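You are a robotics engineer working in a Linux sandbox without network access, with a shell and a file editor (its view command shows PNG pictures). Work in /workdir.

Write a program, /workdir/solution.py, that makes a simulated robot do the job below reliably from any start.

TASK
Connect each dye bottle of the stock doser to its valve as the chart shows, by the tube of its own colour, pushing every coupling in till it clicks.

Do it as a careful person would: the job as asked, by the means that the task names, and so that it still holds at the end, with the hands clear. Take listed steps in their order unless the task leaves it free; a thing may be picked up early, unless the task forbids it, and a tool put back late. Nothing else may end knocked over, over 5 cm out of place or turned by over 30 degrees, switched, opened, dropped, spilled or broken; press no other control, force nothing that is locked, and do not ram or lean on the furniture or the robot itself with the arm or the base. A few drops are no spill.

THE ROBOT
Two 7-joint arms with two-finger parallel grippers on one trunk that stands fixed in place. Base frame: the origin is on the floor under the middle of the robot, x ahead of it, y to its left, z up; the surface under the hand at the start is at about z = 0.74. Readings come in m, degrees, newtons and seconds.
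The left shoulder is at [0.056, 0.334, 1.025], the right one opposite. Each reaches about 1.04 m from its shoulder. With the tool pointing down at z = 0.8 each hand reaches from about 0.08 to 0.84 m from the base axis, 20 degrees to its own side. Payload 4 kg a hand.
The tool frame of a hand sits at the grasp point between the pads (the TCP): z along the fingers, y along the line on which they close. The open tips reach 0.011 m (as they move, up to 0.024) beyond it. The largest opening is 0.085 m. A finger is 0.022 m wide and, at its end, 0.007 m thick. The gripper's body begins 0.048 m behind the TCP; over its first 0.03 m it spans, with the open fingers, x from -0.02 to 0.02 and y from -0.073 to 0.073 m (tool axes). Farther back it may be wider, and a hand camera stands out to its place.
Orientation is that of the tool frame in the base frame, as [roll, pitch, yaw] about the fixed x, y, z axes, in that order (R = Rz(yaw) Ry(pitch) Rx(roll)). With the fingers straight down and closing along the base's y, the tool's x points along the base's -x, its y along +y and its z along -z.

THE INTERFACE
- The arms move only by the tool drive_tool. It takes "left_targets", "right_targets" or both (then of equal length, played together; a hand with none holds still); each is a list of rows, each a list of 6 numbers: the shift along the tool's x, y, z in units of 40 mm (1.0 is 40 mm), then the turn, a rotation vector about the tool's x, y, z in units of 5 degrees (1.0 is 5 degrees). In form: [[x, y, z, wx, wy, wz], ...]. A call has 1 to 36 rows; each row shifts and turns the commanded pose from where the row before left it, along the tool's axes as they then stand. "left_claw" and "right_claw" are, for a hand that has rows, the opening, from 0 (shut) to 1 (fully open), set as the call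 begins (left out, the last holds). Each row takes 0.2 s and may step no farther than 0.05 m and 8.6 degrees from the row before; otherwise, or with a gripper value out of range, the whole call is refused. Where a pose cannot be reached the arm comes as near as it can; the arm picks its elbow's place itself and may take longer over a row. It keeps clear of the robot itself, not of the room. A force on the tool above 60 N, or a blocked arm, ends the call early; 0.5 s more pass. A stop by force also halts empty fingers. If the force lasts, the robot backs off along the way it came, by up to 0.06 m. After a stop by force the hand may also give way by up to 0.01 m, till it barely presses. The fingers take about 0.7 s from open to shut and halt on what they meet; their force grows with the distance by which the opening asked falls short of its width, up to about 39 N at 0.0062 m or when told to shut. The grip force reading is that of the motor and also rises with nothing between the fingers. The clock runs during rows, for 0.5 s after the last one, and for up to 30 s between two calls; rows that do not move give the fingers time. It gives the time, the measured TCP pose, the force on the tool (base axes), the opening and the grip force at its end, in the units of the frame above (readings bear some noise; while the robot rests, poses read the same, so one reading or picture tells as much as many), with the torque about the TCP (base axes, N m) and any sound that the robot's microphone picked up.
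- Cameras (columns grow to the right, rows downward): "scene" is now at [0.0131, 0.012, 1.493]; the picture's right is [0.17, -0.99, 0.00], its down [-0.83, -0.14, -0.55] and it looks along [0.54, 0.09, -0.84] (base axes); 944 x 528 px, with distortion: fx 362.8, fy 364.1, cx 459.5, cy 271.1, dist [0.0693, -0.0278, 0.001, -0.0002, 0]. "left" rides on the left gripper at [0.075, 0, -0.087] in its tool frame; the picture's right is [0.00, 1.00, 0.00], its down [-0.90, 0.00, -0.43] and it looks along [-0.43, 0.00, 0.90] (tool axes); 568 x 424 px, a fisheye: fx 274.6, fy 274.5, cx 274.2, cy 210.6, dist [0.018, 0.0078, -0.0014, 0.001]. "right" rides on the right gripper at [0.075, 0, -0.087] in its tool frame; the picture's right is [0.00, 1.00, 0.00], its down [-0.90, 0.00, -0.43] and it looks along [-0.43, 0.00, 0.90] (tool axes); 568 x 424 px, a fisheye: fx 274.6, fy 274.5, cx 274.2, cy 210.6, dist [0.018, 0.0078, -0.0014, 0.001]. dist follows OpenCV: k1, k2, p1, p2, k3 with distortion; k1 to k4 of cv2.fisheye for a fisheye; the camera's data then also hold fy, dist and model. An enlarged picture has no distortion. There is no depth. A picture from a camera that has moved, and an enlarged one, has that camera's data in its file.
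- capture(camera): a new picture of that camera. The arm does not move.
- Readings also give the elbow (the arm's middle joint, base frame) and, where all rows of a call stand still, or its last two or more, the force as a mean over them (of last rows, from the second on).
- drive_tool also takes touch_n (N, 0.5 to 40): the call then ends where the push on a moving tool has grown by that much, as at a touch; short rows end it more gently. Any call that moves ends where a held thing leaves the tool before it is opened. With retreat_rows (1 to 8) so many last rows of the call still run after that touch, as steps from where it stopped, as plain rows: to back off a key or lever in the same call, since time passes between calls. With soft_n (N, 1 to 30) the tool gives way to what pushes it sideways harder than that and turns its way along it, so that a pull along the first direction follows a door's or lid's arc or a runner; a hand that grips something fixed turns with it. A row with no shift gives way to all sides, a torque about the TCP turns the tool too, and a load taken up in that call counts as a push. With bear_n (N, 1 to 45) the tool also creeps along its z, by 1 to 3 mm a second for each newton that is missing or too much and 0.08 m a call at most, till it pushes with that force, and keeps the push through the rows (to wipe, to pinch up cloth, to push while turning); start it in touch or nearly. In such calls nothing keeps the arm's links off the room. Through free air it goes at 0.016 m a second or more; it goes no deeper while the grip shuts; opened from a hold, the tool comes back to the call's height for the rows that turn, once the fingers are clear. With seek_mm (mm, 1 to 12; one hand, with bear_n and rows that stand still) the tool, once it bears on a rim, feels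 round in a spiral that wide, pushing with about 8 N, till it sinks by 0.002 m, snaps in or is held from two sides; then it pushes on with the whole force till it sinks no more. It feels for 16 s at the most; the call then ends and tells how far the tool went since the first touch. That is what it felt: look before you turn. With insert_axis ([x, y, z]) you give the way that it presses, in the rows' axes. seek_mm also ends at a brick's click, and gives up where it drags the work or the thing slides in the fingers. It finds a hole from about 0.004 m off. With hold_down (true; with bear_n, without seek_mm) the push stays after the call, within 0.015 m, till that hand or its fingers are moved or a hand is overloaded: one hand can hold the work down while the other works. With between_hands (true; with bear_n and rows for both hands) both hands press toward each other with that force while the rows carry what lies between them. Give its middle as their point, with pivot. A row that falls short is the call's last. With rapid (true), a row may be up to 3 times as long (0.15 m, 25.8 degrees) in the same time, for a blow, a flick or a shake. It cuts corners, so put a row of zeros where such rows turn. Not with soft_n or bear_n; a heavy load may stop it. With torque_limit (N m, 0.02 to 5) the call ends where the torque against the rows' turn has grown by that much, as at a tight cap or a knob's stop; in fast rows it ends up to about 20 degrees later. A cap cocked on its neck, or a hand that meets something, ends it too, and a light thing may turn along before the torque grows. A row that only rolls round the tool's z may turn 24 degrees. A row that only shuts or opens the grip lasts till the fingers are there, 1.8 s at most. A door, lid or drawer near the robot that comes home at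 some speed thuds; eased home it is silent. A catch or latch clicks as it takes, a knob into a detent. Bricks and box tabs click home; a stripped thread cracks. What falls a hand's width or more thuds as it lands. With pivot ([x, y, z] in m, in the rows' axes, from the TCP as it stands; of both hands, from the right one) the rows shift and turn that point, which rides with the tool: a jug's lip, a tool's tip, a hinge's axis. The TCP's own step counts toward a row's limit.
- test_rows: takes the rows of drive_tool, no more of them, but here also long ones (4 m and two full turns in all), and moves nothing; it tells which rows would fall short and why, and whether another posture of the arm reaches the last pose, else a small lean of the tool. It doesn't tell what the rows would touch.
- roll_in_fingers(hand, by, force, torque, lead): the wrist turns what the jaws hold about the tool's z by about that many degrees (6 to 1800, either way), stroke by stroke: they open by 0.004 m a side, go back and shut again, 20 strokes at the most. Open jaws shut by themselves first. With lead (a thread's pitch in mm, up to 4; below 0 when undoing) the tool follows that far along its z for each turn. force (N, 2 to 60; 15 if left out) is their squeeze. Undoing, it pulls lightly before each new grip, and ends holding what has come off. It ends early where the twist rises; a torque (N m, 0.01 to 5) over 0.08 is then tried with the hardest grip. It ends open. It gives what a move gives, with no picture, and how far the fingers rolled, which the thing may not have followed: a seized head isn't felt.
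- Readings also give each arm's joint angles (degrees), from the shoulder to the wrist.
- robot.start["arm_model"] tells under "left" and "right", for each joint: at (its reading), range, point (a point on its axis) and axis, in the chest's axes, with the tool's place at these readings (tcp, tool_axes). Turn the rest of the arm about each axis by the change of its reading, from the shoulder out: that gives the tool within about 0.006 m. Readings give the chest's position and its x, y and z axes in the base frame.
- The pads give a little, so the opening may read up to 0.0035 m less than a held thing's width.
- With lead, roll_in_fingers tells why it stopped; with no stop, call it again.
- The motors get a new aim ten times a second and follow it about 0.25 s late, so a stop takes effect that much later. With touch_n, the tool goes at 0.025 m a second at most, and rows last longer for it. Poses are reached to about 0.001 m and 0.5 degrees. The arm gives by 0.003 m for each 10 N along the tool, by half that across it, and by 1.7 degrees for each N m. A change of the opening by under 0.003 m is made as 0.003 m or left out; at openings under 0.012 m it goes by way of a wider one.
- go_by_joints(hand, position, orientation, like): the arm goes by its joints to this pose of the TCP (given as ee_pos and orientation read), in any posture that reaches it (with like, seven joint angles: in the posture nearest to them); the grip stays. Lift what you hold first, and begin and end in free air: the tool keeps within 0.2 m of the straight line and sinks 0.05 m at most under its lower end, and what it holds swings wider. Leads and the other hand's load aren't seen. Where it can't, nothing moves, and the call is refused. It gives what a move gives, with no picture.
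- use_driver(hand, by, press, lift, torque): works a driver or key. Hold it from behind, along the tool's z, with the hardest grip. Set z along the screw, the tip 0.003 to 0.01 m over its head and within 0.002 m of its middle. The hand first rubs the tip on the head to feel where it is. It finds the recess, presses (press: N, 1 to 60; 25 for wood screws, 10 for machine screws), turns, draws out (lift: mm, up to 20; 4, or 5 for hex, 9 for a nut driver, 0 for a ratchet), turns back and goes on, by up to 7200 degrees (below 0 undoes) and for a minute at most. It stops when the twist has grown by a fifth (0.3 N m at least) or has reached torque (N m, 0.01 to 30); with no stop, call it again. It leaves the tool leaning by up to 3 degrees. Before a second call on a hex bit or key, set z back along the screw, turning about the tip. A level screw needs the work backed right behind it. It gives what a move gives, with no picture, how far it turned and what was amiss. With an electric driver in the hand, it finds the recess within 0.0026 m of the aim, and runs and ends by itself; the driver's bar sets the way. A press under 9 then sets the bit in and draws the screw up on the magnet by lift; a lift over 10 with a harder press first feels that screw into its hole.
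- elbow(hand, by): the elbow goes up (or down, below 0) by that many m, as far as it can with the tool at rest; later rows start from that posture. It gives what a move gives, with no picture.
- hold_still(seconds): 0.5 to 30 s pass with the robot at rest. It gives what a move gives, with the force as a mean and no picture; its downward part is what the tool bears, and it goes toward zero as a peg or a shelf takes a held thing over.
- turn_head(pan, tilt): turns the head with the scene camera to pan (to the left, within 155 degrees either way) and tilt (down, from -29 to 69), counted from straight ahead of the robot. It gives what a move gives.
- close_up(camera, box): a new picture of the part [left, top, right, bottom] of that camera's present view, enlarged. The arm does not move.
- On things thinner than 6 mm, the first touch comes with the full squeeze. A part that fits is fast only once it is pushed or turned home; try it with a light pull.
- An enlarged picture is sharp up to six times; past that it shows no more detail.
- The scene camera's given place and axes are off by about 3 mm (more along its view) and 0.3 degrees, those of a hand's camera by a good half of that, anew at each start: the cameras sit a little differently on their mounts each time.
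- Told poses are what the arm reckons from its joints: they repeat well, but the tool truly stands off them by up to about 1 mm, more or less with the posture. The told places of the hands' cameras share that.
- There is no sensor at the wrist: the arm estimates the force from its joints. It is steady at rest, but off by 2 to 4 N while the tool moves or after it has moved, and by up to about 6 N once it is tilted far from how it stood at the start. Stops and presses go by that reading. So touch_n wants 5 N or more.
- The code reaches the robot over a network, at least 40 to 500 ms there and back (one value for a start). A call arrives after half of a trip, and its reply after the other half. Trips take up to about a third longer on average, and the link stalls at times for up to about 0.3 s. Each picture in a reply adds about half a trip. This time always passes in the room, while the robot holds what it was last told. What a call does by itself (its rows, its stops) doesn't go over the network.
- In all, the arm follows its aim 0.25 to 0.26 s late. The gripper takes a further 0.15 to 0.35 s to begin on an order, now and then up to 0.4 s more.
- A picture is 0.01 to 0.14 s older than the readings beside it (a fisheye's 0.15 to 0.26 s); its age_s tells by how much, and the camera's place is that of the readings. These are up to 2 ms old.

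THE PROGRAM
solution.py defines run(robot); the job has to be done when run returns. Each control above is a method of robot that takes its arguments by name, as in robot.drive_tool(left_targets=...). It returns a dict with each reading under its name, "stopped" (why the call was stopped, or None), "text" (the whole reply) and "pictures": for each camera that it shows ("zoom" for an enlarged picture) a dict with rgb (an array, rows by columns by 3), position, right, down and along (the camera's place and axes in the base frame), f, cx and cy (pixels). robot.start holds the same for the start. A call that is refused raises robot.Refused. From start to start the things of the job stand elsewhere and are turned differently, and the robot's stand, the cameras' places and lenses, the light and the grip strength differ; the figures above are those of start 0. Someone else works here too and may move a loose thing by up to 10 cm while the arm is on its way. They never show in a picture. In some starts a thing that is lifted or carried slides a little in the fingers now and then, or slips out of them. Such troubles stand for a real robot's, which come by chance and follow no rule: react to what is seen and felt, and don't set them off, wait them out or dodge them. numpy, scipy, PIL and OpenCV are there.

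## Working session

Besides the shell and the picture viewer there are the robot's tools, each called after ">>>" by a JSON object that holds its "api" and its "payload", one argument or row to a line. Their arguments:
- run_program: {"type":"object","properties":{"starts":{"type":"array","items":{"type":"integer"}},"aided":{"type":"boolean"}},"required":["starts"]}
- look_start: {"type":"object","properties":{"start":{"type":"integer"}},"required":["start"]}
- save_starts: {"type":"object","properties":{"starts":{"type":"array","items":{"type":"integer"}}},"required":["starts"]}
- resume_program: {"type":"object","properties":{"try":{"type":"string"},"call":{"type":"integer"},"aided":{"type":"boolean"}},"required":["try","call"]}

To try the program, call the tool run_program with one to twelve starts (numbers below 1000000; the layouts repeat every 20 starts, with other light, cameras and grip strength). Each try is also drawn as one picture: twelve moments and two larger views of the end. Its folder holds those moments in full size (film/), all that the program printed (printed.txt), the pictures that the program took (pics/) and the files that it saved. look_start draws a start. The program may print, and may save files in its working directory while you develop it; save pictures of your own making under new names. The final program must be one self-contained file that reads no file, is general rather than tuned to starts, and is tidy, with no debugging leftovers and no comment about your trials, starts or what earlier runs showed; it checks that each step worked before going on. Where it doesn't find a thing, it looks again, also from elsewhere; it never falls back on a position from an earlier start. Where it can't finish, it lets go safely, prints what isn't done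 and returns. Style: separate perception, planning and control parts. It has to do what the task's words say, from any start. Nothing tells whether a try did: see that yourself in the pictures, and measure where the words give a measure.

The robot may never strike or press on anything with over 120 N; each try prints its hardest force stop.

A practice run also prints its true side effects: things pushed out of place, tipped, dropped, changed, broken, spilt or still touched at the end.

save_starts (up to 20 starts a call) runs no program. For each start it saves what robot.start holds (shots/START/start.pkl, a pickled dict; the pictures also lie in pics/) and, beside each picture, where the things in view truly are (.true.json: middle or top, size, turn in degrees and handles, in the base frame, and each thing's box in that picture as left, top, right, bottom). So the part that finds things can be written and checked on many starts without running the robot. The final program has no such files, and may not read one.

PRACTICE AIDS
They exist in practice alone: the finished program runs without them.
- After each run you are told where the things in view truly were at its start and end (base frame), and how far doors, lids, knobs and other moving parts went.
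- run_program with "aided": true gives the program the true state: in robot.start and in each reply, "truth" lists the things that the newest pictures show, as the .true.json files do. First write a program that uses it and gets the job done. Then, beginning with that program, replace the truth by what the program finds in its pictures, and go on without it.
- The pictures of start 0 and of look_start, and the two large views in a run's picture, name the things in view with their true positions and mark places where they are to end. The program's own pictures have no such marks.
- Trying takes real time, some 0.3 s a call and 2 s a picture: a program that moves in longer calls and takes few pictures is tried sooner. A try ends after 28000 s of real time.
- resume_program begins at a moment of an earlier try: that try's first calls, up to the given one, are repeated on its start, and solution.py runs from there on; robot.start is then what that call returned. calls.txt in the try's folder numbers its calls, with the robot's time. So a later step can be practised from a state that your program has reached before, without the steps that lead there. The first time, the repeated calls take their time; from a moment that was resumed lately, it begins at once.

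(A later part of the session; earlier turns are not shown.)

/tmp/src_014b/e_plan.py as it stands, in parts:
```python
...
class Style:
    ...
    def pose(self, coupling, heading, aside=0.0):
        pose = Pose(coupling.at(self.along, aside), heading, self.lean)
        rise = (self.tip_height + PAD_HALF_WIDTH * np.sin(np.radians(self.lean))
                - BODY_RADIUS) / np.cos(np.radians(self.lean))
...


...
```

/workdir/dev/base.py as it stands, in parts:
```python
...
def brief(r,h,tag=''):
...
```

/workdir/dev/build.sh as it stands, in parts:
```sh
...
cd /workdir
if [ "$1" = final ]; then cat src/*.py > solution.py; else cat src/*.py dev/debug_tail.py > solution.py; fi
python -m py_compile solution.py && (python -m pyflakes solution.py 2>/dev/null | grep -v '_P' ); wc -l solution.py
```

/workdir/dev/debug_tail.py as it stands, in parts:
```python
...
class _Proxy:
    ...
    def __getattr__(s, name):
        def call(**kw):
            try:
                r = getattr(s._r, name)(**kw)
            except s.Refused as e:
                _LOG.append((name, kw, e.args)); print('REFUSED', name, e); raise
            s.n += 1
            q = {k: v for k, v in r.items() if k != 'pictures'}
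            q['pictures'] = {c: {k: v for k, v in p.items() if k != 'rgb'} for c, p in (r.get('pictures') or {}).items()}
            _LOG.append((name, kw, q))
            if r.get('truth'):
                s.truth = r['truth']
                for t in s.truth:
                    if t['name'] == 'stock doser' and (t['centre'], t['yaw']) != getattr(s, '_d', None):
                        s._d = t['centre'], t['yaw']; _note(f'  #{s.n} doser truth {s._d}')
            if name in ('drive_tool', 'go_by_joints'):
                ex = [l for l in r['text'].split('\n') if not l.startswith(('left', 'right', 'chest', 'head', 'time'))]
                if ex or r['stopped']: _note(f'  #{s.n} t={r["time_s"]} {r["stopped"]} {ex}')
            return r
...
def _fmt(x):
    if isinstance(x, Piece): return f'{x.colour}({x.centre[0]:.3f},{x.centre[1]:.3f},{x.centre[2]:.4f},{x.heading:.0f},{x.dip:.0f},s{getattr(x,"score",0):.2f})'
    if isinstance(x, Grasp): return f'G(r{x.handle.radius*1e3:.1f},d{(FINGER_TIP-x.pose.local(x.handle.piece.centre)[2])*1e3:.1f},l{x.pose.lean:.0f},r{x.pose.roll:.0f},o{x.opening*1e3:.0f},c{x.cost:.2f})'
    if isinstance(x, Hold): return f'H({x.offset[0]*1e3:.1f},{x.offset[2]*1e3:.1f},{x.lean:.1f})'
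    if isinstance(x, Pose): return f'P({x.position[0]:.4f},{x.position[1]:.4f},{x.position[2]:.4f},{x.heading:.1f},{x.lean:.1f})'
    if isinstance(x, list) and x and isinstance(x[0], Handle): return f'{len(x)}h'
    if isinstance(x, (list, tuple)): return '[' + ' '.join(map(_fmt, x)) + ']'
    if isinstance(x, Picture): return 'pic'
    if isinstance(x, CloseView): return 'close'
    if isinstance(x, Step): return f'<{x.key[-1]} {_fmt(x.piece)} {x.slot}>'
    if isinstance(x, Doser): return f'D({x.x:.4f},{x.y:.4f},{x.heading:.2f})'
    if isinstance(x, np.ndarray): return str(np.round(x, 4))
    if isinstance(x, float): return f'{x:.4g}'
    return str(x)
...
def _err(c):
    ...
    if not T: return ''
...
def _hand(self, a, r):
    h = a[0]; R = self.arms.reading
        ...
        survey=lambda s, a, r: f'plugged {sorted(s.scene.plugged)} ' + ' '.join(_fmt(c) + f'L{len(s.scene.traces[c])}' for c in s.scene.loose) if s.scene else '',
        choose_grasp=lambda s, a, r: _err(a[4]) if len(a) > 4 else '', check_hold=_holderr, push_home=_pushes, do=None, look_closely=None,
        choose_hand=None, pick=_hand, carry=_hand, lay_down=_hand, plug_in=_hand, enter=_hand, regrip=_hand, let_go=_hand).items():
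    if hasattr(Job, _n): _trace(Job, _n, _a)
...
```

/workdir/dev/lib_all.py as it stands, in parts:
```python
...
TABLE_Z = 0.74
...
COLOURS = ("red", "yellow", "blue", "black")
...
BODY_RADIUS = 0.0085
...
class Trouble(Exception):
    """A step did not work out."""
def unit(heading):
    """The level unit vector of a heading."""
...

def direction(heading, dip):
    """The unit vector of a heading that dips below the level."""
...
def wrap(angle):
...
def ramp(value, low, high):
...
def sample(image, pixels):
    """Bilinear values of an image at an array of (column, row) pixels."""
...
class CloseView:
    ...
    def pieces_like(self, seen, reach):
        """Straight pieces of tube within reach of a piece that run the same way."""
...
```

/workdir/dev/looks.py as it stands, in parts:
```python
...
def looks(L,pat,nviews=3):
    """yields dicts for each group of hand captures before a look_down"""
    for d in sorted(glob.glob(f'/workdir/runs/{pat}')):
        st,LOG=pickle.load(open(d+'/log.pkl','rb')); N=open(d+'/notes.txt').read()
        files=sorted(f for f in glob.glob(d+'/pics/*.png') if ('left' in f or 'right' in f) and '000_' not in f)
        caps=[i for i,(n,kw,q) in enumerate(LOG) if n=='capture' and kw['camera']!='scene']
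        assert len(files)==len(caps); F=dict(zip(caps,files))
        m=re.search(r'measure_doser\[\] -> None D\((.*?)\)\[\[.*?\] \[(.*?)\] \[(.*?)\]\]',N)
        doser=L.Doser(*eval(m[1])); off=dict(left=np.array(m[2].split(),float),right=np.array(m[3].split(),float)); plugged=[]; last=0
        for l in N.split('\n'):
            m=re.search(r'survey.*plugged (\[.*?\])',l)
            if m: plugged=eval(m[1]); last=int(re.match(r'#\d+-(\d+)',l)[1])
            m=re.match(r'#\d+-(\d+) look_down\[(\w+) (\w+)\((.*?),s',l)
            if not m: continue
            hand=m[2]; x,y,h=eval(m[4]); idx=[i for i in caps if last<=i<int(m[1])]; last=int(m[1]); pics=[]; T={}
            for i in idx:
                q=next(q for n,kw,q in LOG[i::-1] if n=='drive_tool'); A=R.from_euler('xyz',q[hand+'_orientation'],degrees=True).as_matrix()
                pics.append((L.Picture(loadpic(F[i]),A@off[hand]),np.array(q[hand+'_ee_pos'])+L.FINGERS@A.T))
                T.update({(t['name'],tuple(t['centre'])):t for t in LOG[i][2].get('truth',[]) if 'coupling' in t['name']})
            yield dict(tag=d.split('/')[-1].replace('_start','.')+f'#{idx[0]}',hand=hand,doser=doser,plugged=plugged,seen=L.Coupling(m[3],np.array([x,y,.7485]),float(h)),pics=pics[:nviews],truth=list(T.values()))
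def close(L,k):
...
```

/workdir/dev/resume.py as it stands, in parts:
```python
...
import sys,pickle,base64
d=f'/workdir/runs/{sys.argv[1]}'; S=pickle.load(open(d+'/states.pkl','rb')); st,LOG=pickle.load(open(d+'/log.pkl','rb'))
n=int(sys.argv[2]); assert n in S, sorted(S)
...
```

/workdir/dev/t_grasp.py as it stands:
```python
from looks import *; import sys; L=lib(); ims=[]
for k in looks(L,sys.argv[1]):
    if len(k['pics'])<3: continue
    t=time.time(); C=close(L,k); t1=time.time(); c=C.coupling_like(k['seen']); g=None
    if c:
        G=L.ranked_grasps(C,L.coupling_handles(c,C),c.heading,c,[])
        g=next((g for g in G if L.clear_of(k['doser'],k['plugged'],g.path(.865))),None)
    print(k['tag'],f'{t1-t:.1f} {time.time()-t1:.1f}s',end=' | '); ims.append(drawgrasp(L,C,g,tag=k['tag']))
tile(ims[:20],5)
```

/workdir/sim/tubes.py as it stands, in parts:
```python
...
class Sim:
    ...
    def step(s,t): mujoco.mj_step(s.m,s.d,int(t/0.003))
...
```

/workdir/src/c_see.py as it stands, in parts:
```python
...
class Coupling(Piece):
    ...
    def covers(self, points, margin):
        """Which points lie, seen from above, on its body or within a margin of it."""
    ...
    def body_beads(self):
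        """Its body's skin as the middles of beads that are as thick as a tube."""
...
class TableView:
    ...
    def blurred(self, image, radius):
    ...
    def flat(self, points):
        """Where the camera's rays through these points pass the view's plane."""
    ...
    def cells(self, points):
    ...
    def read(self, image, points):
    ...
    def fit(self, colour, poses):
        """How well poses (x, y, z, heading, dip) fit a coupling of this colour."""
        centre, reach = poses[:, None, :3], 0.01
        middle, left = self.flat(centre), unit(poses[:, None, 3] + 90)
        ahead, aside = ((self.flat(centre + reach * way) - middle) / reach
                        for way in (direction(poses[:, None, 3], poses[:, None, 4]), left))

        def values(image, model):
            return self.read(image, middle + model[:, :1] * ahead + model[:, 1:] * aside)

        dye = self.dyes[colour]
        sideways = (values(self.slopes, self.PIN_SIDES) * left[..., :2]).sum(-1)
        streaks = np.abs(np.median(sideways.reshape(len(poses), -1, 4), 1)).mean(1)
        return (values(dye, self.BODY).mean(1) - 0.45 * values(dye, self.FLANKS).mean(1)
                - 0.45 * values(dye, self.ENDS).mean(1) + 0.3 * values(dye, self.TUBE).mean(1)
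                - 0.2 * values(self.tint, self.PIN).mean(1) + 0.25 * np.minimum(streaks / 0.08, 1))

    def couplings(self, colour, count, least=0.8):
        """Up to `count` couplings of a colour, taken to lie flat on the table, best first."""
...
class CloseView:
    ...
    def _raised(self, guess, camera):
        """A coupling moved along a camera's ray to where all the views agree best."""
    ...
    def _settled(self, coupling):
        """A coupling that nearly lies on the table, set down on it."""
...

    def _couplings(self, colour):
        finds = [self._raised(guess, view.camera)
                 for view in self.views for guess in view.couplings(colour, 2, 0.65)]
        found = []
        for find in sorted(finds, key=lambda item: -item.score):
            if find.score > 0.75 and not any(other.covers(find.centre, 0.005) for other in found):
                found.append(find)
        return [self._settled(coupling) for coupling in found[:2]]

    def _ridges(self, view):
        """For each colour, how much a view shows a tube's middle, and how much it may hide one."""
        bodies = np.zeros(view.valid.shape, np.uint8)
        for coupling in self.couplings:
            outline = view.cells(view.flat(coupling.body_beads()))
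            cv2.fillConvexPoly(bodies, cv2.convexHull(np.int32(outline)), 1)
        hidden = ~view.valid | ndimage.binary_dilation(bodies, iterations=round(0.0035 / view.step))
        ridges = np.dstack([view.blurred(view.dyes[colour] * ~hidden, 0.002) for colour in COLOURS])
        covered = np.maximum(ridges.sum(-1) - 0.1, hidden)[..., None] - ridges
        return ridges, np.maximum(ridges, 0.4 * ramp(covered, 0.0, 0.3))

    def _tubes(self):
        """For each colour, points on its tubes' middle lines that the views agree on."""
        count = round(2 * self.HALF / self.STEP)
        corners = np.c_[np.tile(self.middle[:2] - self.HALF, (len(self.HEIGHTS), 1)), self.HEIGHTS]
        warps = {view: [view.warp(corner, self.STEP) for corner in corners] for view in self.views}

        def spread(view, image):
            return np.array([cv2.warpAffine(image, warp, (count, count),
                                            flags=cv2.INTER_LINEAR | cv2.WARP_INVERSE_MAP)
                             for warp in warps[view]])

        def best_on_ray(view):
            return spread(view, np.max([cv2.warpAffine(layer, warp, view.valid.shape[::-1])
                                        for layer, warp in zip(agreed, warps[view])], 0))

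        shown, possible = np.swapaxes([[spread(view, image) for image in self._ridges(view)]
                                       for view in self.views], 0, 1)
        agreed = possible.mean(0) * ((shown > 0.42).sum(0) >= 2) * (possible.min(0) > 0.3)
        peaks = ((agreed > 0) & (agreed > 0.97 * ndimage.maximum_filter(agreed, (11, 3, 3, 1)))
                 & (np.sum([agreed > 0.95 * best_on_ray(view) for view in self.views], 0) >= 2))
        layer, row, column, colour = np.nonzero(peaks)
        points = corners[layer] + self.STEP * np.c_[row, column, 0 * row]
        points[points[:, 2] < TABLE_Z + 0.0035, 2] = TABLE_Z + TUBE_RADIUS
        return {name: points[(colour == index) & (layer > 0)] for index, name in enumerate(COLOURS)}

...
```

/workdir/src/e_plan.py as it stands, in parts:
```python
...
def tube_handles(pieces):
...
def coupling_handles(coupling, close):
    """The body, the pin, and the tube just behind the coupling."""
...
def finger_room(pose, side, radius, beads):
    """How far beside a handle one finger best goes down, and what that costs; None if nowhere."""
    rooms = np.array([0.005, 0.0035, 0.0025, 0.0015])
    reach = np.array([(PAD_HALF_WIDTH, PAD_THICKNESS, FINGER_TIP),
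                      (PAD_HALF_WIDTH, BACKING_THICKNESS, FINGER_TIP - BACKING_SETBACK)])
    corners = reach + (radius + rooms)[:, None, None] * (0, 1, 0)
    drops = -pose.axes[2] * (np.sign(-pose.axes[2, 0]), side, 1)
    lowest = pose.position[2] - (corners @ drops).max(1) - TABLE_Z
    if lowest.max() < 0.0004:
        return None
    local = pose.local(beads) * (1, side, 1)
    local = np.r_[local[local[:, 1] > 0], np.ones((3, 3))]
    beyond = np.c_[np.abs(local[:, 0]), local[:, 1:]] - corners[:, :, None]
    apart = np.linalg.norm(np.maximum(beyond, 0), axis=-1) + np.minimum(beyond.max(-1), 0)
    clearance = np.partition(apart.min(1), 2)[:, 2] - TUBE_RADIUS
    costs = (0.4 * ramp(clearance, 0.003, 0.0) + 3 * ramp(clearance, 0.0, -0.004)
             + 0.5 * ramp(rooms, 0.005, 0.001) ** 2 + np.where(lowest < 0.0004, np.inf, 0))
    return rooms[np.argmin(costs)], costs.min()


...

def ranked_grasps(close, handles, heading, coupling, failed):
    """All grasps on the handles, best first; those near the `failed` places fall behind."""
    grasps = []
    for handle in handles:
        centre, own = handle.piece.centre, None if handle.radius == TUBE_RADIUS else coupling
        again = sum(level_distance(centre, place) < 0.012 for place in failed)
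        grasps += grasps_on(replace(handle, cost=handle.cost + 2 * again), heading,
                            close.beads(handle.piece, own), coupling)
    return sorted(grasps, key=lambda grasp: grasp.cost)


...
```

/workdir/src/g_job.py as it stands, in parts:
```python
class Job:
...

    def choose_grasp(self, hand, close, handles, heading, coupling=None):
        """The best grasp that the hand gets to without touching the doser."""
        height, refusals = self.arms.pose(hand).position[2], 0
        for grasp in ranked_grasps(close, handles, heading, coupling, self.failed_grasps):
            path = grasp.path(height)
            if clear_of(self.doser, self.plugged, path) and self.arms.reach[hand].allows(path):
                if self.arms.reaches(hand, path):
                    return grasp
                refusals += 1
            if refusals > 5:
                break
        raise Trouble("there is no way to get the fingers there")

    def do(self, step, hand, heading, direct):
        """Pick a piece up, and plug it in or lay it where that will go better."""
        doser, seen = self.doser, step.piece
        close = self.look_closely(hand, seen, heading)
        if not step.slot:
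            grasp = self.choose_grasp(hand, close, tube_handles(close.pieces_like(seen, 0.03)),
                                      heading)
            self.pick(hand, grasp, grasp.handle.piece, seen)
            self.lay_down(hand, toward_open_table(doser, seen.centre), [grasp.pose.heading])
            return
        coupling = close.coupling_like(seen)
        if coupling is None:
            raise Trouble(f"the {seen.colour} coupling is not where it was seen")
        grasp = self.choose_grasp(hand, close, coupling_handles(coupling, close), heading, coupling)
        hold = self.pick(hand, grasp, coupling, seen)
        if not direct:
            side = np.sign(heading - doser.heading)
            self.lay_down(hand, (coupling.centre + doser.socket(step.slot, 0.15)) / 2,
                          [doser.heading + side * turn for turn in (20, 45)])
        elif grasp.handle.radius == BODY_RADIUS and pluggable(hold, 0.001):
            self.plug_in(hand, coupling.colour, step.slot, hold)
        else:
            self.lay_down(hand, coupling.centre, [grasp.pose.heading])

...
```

View /workdir/view/t.png

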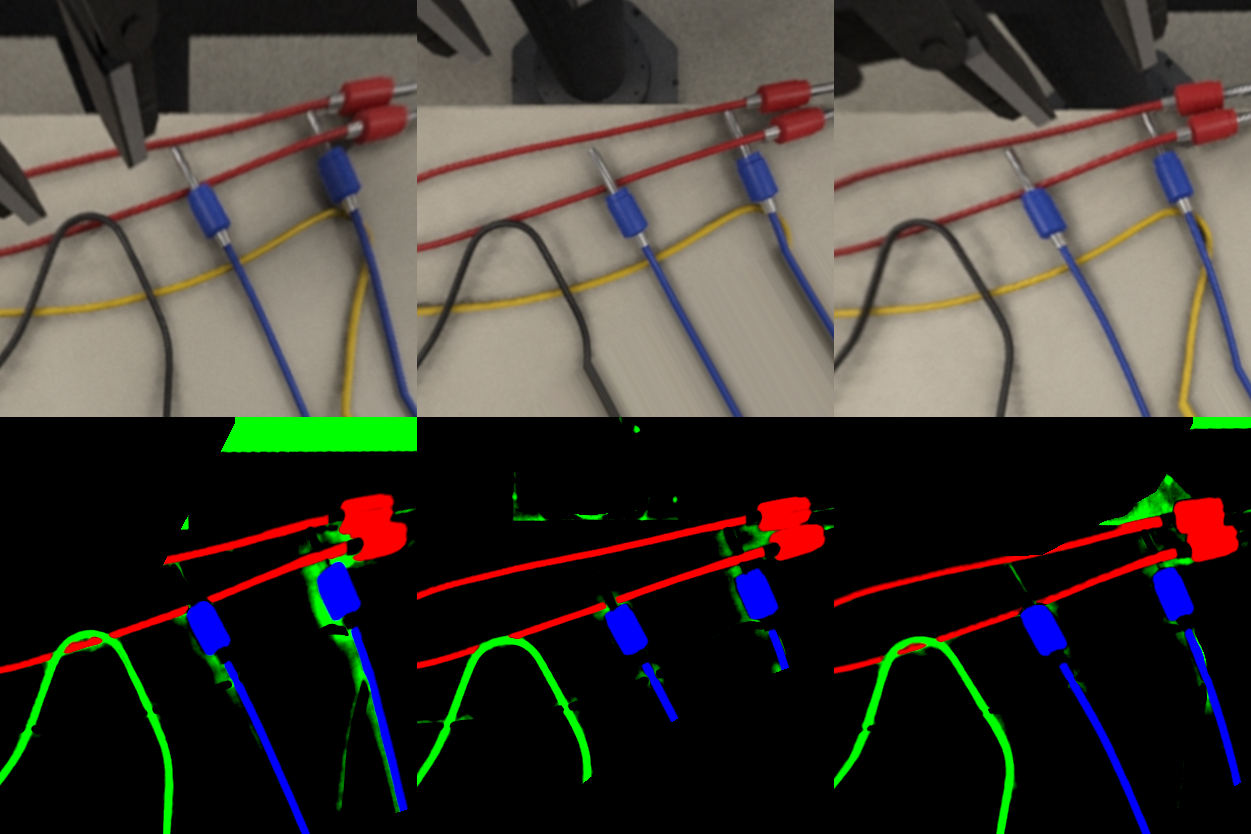

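```bash
cd /workdir && python - <<'E'
p='src/c_see.py'; s=open(p).read()
a=s.index("        centre, reach = poses[:, None, :3], 0.01"); b=s.index("        dye = self.dyes[colour]\n        sideways")
s=s[:a]+'''        centre, left, reach = poses[:, :3], unit(poses[:, 3] + 90), 0.01
        middle = self.cells(self.flat(centre))
        frame = np.float32(np.stack([(self.cells(self.flat(centre + reach * way)) - middle) / reach
                                     for way in (direction(poses[:, 3], poses[:, 4]), left)]
                                    + [middle], 1))

        def values(image, model):
            return sample(image, np.float32(np.c_[model, np.ones(len(model))]) @ frame)

'''+s[b:]
s=s.replace("sideways = (values(self.slopes, self.PIN_SIDES) * left[..., :2]).sum(-1)","sideways = values(self.slopes, self.PIN_SIDES) @ np.float32(left[:, :2, None])")
a=s.index("    def _couplings(self, colour):"); b=s.index("    def _tubes(self):")
s=s[:a]+'''    def _couplings(self, colour):
        found = []
        for view in self.views:
            for guess in view.couplings(colour, 2, 0.65):
                if any(other.covers(guess.centre + other.centre - view.flat(other.centre), -0.003)
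                       and abs(wrap(other.heading - guess.heading)) < 15 for other in found):
                    continue
                found.append(self._raised(guess, view.camera))
        best = []
        for find in sorted(found, key=lambda item: -item.score):
            if find.score > 0.75 and not any(other.covers(find.centre, 0.005) for other in best):
                best.append(find)
        return [self._settled(coupling) for coupling in best[:2]]

    def _ridges(self, view):
        """For each colour: a view's tube middles, where it may miss tubes, and miss low ones."""
        blind = np.zeros((len(COLOURS), *view.valid.shape), np.uint8)
        for coupling in self.couplings:
            outline = cv2.convexHull(np.int32(view.cells(view.flat(coupling.body_beads()))))
            for colour in (coupling.colour, "black"):
                cv2.polylines(blind[COLOURS.index(colour)], [outline], True, 1,
                              round(0.007 / view.step))
            cv2.fillConvexPoly(blind[COLOURS.index(coupling.colour)], outline, 1)
        blind = np.dstack(blind | ~view.valid)
        ridges = view.blurred(np.dstack([view.dyes[colour] for colour in COLOURS]) * (1 - blind),
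                              0.002)
        crossed = ramp(ridges.sum(-1, keepdims=True) - ridges, 0.1, 0.4)
        return [ridges] + [np.maximum(ridges, 0.4 * np.maximum(crossed, unseen))
                           for unseen in (blind, blind.max(-1, keepdims=True))]

'''+s[b:]
s=s.replace('''        shown, possible = np.swapaxes([[spread(view, image) for image in self._ridges(view)]
                                       for view in self.views], 0, 1)
''','''        shown, possible, if_low = np.swapaxes([[spread(view, image) for image in self._ridges(view)]
                                               for view in self.views], 0, 1)
        low = self.HEIGHTS < TABLE_Z + 2 * BODY_RADIUS
        possible[:, low] = if_low[:, low]
''')
open(p,'w').write(s)
E
cd dev; python t_grasp.py '014_start[09]'
```

```text
014.0#16 2.9 0.4s | 014.0#50 2.6 0.5s | 014.0#85 1.9 0.3s | 014.0#110 2.6 0.4s | 014.0#132 2.3 0.3s | 014.0#172 2.4 0.3s | 014.0#188 2.5 0.4s | 014.0#212 3.3 0.5s | 014.0#247 3.0 0.6s | 014.0#281 2.2 0.2s | 014.9#16 2.7 0.4s | 014.9#50 2.5 0.3s | 014.9#84 2.5 0.3s | 014.9#121 2.2 0.2s | 014.9#155 2.4 0.4s | 014.9#177 3.7 0.4s | 014.9#199 2.4 0.2s | 014.9#232 3.1 0.4s | 014.9#274 3.0 0.5s | 014.9#300 3.0 0.2s | 014.9#335 2.5 0.3s | 
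```

View /workdir/view/t.png

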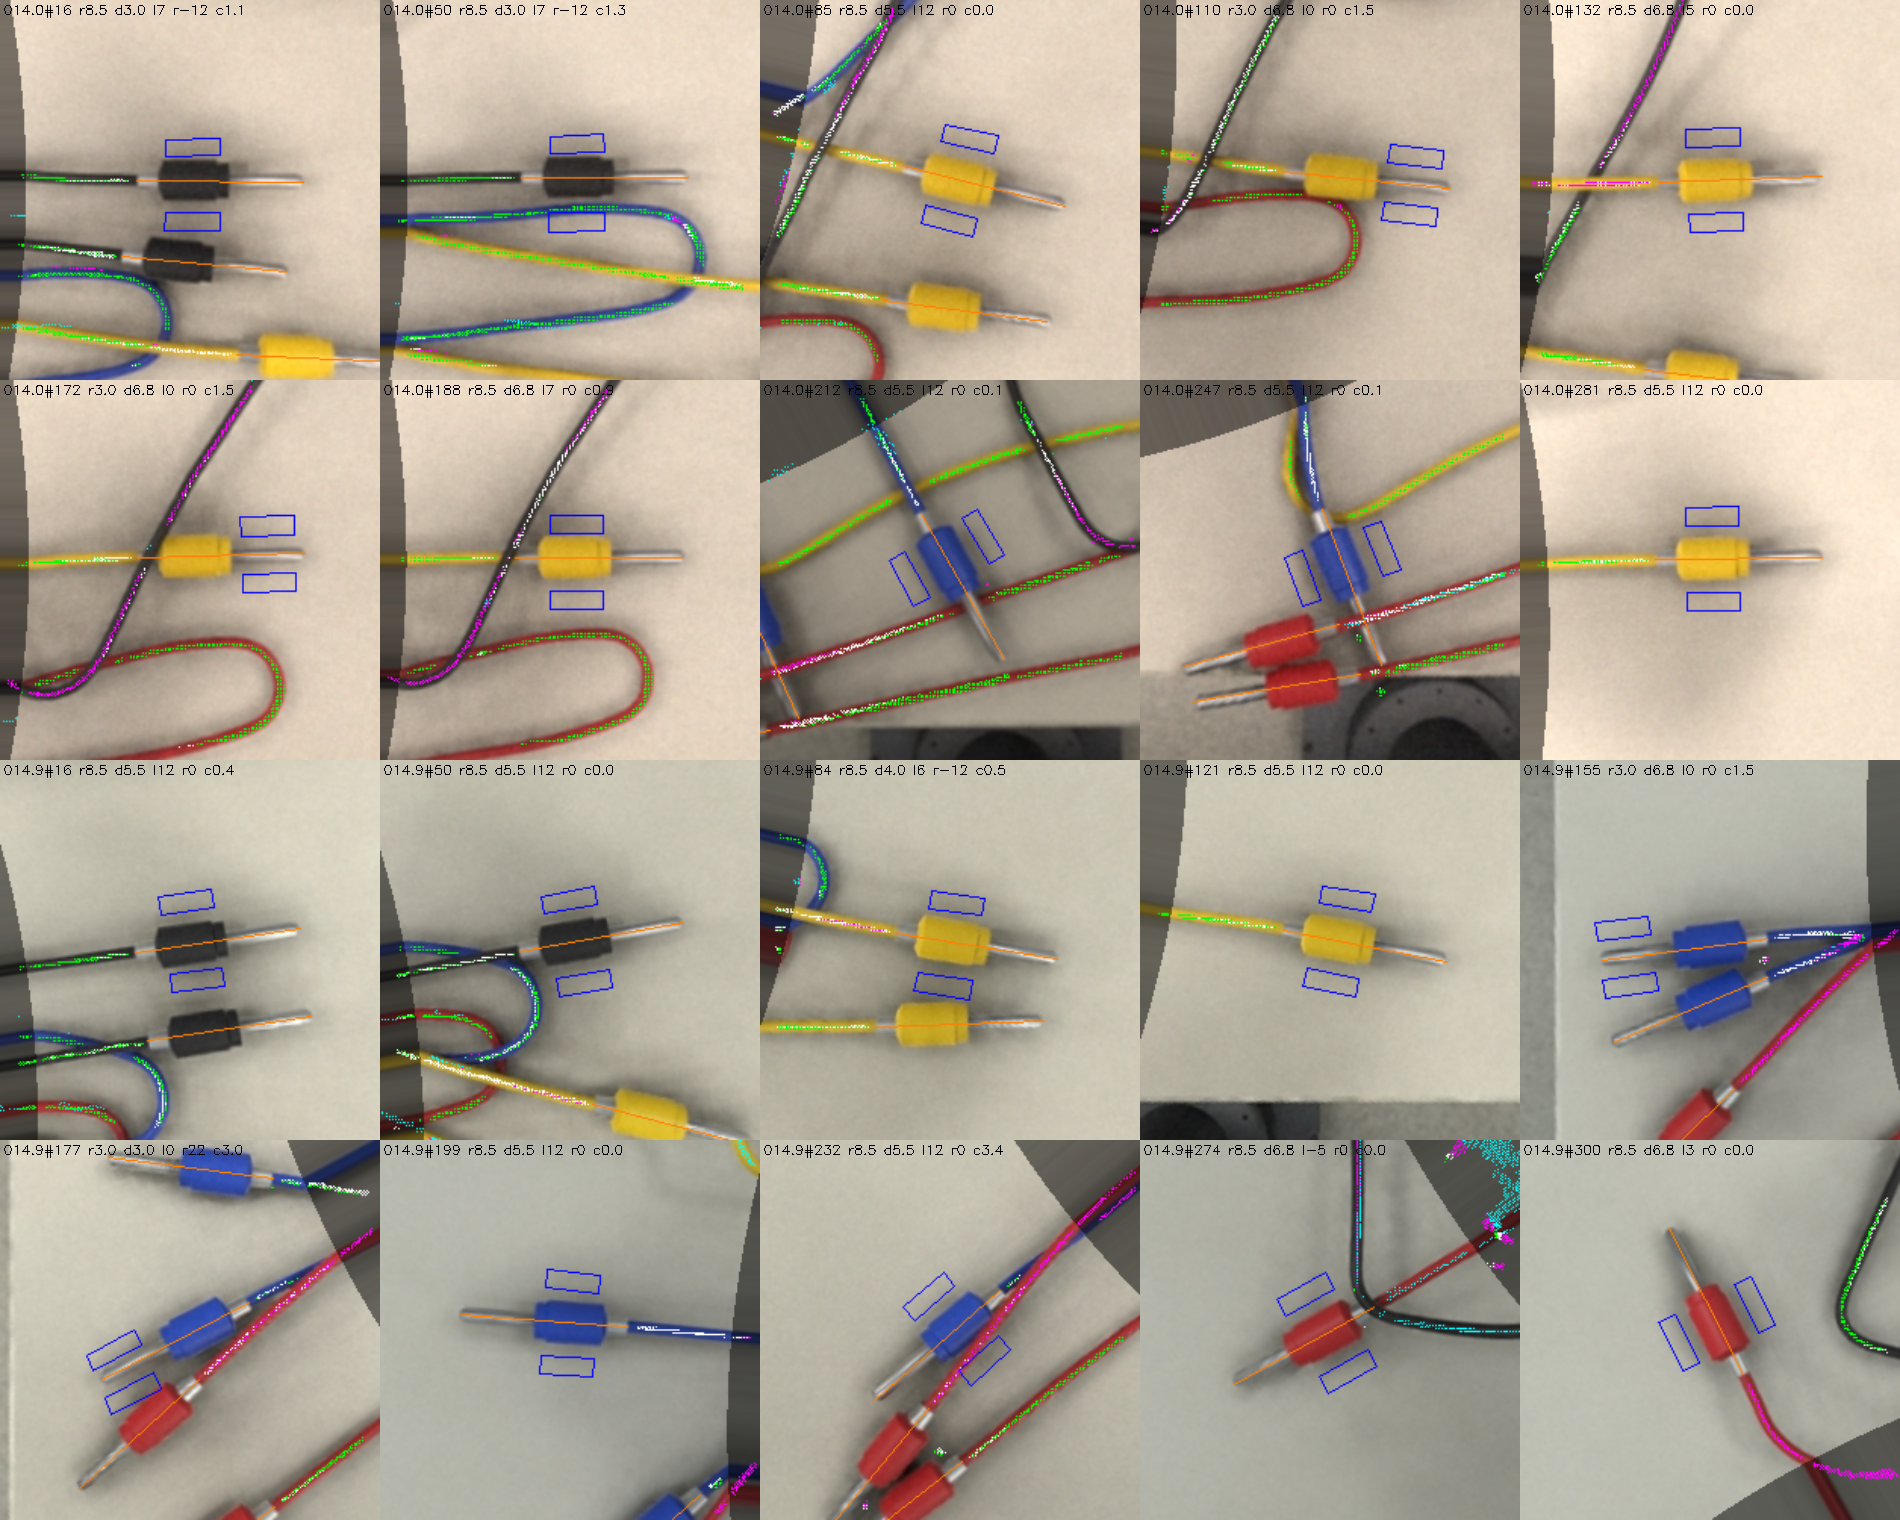

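```bash
cd /workdir && python - <<'E'
p='src/e_plan.py'; s=open(p).read()
s=s.replace("3 * ramp(clearance, 0.0, -0.004)","4 * ramp(clearance, 0.0, -0.005)")
open(p,'w').write(s)
p='src/g_job.py'; s=open(p).read()
s=s.replace('''    def choose_grasp(self, hand, close, handles, heading, coupling=None):
        """The best grasp that the hand gets to without touching the doser."""
        height, refusals = self.arms.pose(hand).position[2], 0
        for grasp in ranked_grasps(close, handles, heading, coupling, self.failed_grasps):
            path = grasp.path(height)
''','''    def choose_grasp(self, hand, step, grasps):
        """The best grasp that keeps off the doser; a crowded one only after setbacks."""
        height, refusals = self.arms.pose(hand).position[2], 0
        for grasp in grasps:
            if refusals > 5 or grasp.cost > 3.3 + self.setbacks[step.key]:
                break
            path = grasp.path(height)
''')
s=s.replace('''            if refusals > 5:
                break
        raise Trouble("there is no way to get the fingers there")''','''        raise Trouble(f"there is no room for the fingers at the {step.piece.colour} tube's end")''')
s=s.replace('''            grasp = self.choose_grasp(hand, close, tube_handles(close.pieces_like(seen, 0.03)),
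                                      heading)
''','''            grasp = self.choose_grasp(hand, step, ranked_grasps(
                close, tube_handles(close.pieces_like(seen, 0.03)), heading, self.failed_grasps))
''')
s=s.replace('''        grasp = self.choose_grasp(hand, close, coupling_handles(coupling, close), heading, coupling)
''','''        grasp = self.choose_grasp(hand, step, ranked_grasps(
            close, coupling_handles(coupling, close), heading, self.failed_grasps, coupling))
''')
open(p,'w').write(s)
p='src/e_plan.py'; s=open(p).read()
s=s.replace("def ranked_grasps(close, handles, heading, coupling, failed):","def ranked_grasps(close, handles, heading, failed, coupling=None):")
open(p,'w').write(s)
p='dev/debug_tail.py'; s=open(p).read()
s=s.replace("if isinstance(x, list) and x and isinstance(x[0], Handle): return f'{len(x)}h'","if isinstance(x, list) and x and isinstance(x[0], Grasp): return f'{len(x)}x' + _fmt(x[0])")
s=s.replace("choose_grasp=lambda s, a, r: _err(a[4]) if len(a) > 4 else ''","choose_grasp=None")
s=s.replace("choose_hand=None, pick=_hand,","choose_hand=None, pick=lambda s, a, r: _hand(s, a, r) + ' ' + _err(a[2]),")
open(p,'w').write(s)
E
sed -i 's/c.heading,c,\[\])/c.heading,[],c)/' dev/t_grasp.py
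cat > dev/brief.py <<'E'
# usage: brief.py RUNGLOB ; one short line for each start
import sys,glob,re
for d in sorted(glob.glob(f'/workdir/runs/{sys.argv[1]}'),key=lambda d:(d.split('_')[0],int(d.split('start')[1]))):
    out=[]
    try: lines=open(d+'/notes.txt').read().split('\n')
    except Exception: print(d,'no notes'); continue
    n=0;t='';told=None
    for l in lines:
        m=re.search(r'survey\[\].*plugged \[(.*?)\] (.*)',l)
        if m:
            n+=1; p=len(m[1].split(',')) if m[1] else 0; k=m[2].count('(')
            if p+k!=8: out.append(f'<s{n}: {p}+{k}>')
        m=re.search(r'^#\d+-(\d+).*choose_hand\[<(\w+) (\w+)\(.*? (\S+)>\] -> (.*)',l)
        if m:
            c=m[5].strip(' []').split(); told=None
            sl={'0.21':'B','0.158':'B','0.106':'B','0.054':'B','None':''}.get(m[4],'V')
            out.append(f'| {n}#{m[1]} {m[2] if m[2]!="plug" else ""}{m[3][:3]}{sl} '+('NONE' if c[0]=='None' else c[0][0]+('' if c[2]=='True' or not sl else '(via)')))
        m=re.search(r'choose_grasp.*-> G\(r(.*?),.*c(.*?)\)',l)
        if m and (m[1]!='8.5' or float(m[2])>1): out.append({'8.5':'body','3.0':'pin','2.5':'tube'}[m[1]]+m[2][:3])
        m=re.search(r' (\w+)\[.*TROUBLE (.*?) (P\(|$)',l+' ')
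        if m and m[2]!=told: told=m[2]; out.append('!'+re.sub(r'the |coupling |fingers ','',m[2])[:32].strip())
        m=re.search(r'push_home.* peak(\S+) gap(\S+)',l)
        if m: out.append(f'p{m[1]}')
        if 'regrip[' in l: out.append('REGRIP')
        if 'first touch' in l: out.append('SEEK')
        if 'thud' in l: out.append('THUD')
        if re.search(r' lay_down\[.*-> None',l): out.append('laid')
        m=re.search(r' t(\d+)\.\d',l)
        if m: t=m[1]
        if 'doser truth' in l and n: out.append('DOSER'+l.split('truth')[1].replace(' ',''))
    print('==',d.split('/')[-1],f't={t}',' '.join(out)); print('   ',open(d+'/printed.txt').read().strip().split('\n')[-1][:200])
E
dev/build.sh
```

```text
1717 solution.py
```

>>> {"api": "run_program", "payload": {
  "starts": [0],
  "aided": true
}}

```text
start 0: the program ran to its end; ended at 533 s after 342 calls; force stops 0; side effects: none; picture: runs/017_start0/film.png
truly, at the start (base frame, m): red dosing tube middle [0.332, 0.046, 0.743]; red coupling middle [0.301, 0.202, 0.748], turned 80.0 degrees; red coupling middle [0.335, 0.205, 0.748], turned 77.0 degrees; yellow dosing tube middle [0.409, 0.043, 0.744]; yellow coupling middle [0.414, -0.119, 0.748], turned 45.0 degrees; yellow coupling middle [0.365, -0.109, 0.748], turned -22.0 degrees; blue dosing tube middle [0.418, 0.063, 0.746]; blue coupling middle [0.382, 0.219, 0.748], turned -25.0 degrees; blue coupling middle [0.44, 0.222, 0.748], turned -29.0 degrees; black dosing tube middle [0.483, 0.082, 0.743]; black coupling middle [0.485, -0.078, 0.748], turned -17.0 degrees; black coupling middle [0.451, -0.072, 0.748], turned -136.0 degrees; stock doser middle [0.666, -0.004, 0.812], turned -96.0 degrees
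truly, at the end (base frame, m): red dosing tube middle [0.484, 0.034, 0.76]; red coupling middle [0.627, 0.212, 0.773], turned -112.0 degrees; red coupling middle [0.584, -0.156, 0.773], turned 84.0 degrees; yellow dosing tube middle [0.505, 0.016, 0.761]; yellow coupling middle [0.596, -0.061, 0.773], turned 77.0 degrees; yellow coupling middle [0.621, 0.16, 0.773], turned 83.0 degrees; blue dosing tube middle [0.504, -0.037, 0.763]; blue coupling middle [0.615, 0.109, 0.773], turned 84.0 degrees; blue coupling middle [0.579, -0.204, 0.773], turned 82.0 degrees; black dosing tube middle [0.481, -0.032, 0.756]; black coupling middle [0.59, -0.109, 0.773], turned 82.0 degrees; black coupling middle [0.609, 0.057, 0.773], turned 80.0 degrees
All four tubes are connected.
```

```bash
cd /workdir; python dev/brief.py '017_*'; grep -E 'check_hold|pick\[|push_home|cpu' runs/017_start0/notes.txt | sed -E 's/ (w0|P\().*t[0-9.]+ / /; s/\[(left|right)/[/' | cut -c1-210
```

```text
== 017_start0 t=528 | 1#16 blaV r body1.1 p16 | 2#56 blaB r p21 | 3#98 yelV r p16 | 4#138 yelB l p16 | 5#177 bluV l p15 | 6#219 bluB l p19 | 7#261 redV l p17 | 8#301 redB l DOSER([0.666,-0.004,0.812],-97.0) p20
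    All four tubes are connected.
#27-31 pick[ G(r8.5,d3.0,l7,r-12,o23,c1.13) black(0.485,-0.067,0.7485,-91,0,s1.47) black(0.482,-0.066,0.7485,-90,0,s1.18)] -> H(-0.8,20.5,6.6) err(0.9,0.6,-0.5,tilt90,dip0)
#32-34 check_hold[ H(-0.8,20.5,6.6) black] -> [pic H(-0.7,20.5,6.6)] geo err(0.8,0.4,0.5,tilt90,dip-0) new err(0.7,0.4,0.5,tilt90,dip-0) read [-0.0002 0 0.3939]
#36-52 push_home[ D(0.6025,0.0037,-5.91) H(-0.7,20.5,6.6) [-1.1  2.1 -1.3]] -> None n16 peak16 gap-32.0 clicks1
#68-72 pick[ G(r8.5,d5.5,l12,r0,o27,c0.00) black(0.457,-0.123,0.7485,-81,0,s1.46) black(0.454,-0.123,0.7485,-80,0,s1.19)] -> H(-0.8,19.3,12.0) err(0.1,0.3,0.5,tilt90,dip0)
#73-75 check_hold[ H(-0.8,19.3,12.0) black] -> [pic H(-0.4,19.2,12.0)] geo err(1.1,-0.4,0.6,tilt90,dip0) new err(0.6,-0.4,0.6,tilt90,dip0) read [-0.001 0 0.3956]
#77-94 push_home[ D(0.6038,0.0031,-5.91) H(-0.4,19.2,12.0) [0.9 0.9 0.1]] -> None n17 peak21 gap-32.2 clicks2
#109-113 pick[ G(r8.5,d5.5,l12,r0,o27,c0.00) yellow(0.414,-0.108,0.7485,-92,0,s1.51) yellow(0.409,-0.107,0.7485,-93,0,s1.35)] -> H(-0.5,19.0,12.1) err(1.2,0.6,-0.5,tilt89,dip0)
#114-116 check_hold[ H(-0.5,19.0,12.1) yellow] -> [pic H(0.0,18.9,12.6)] geo err(1.3,-0.3,-0.2,tilt89,dip0) new err(0.8,-0.3,-0.3,tilt89,dip1) read [-0.001 1 0.6515]
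#118-134 push_home[ D(0.6030,0.0036,-5.91) H(0.0,18.9,12.6) [-0.8  1.8  0.4]] -> None n16 peak16 gap-32.6 clicks3
#149-153 pick[ G(r8.5,d5.5,l12,r0,o27,c0.00) yellow(0.360,-0.108,0.7485,-92,0,s1.50) yellow(0.358,-0.110,0.7485,-90,0,s1.41)] -> H(0.4,18.3,12.1) err(-3.7,-0.3,-0.5,tilt90,dip0)
#154-156 check_hold[ H(0.4,18.3,12.1) yellow] -> [pic H(-0.7,18.6,10.6)] geo err(-3.1,0.8,-1.2,tilt92,dip0) new err(-2.1,0.8,-0.9,tilt92,dip-1) read [0.0022 -3 0.5173]
#158-173 push_home[ D(0.6031,0.0044,-5.91) H(-0.7,18.6,10.6) [-1.7  1.2  0.6]] -> None n15 peak16 gap-31.9 clicks4
#188-192 pick[ G(r8.5,d5.5,l12,r0,o27,c0.00) blue(0.441,0.191,0.7485,96,0,s1.50) blue(0.438,0.193,0.7485,94,0,s1.39)] -> H(-0.1,18.4,12.1) err(0.3,0.7,-0.5,tilt90,dip0)
#194-196 check_hold[ H(-0.1,18.4,12.1) blue] -> [pic H(0.5,18.3,11.6)] geo err(-0.3,0.8,0.1,tilt90,dip0) new err(-0.9,0.8,0.2,tilt90,dip-0) read [-0.0012 -1 0.5654]
#198-214 push_home[ D(0.6024,0.0049,-5.91) H(0.5,18.3,11.6) [-0.5  2.2 -0.4]] -> None n16 peak15 gap-30.8 clicks5
#230-234 pick[ G(r8.5,d5.5,l12,r0,o27,c0.00) blue(0.412,0.159,0.7485,93,0,s1.49) blue(0.409,0.161,0.7485,93,0,s1.43)] -> H(0.3,19.1,12.2) err(-0.2,0.1,0.5,tilt90,dip0)
#236-238 check_hold[ H(0.3,19.1,12.2) blue] -> [pic H(0.3,19.1,11.2)] geo err(-1.0,1.2,-0.1,tilt91,dip-0) new err(-1.0,1.2,0.1,tilt91,dip-1) read [0 -2 0.4263]
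#240-257 push_home[ D(0.6039,0.0047,-5.91) H(0.3,19.1,11.2) [-1.5 -1.7 -0.5]] -> None n17 peak19 gap-32.1 clicks6
#272-276 pick[ G(r8.5,d5.5,l12,r0,o24,c0.53) red(0.336,0.194,0.7485,95,0,s1.48) red(0.332,0.197,0.7485,94,0,s1.48)] -> H(-0.2,19.0,12.3) err(0.8,1.0,0.5,tilt90,dip0)
#278-280 check_hold[ H(-0.2,19.0,12.3) red] -> [pic H(-0.3,19.0,10.3)] geo err(-0.1,0.4,-0.9,tilt92,dip-0) new err(-0.0,0.4,-0.5,tilt92,dip-2) read [0.0002 -4 0.4967]
#282-297 push_home[ D(0.6031,0.0048,-5.91) H(-0.3,19.0,10.3) [-0.4  1.   1.2]] -> None n15 peak17 gap-30.7 clicks7
#312-316 pick[ G(r8.5,d5.5,l12,r0,o27,c0.00) red(0.314,0.110,0.7485,92,0,s1.47) red(0.309,0.112,0.7485,92,0,s1.50)] -> H(-0.1,19.3,11.8) err(-0.1,0.3,-0.5,tilt90,dip0)
#318-320 check_hold[ H(-0.1,19.3,11.8) red] -> [pic H(0.5,19.2,10.8)] geo err(-0.2,1.5,-0.1,tilt90,dip0) new err(-0.8,1.5,0.1,tilt90,dip-1) read [-0.0012 -2 0.4675]
#322-339 push_home[ D(0.6039,0.0047,-5.91) H(0.5,19.2,10.8) [-1.1 -0.3 -0.6]] -> None n17 peak20 gap-33.7 clicks8
cpu 31
```

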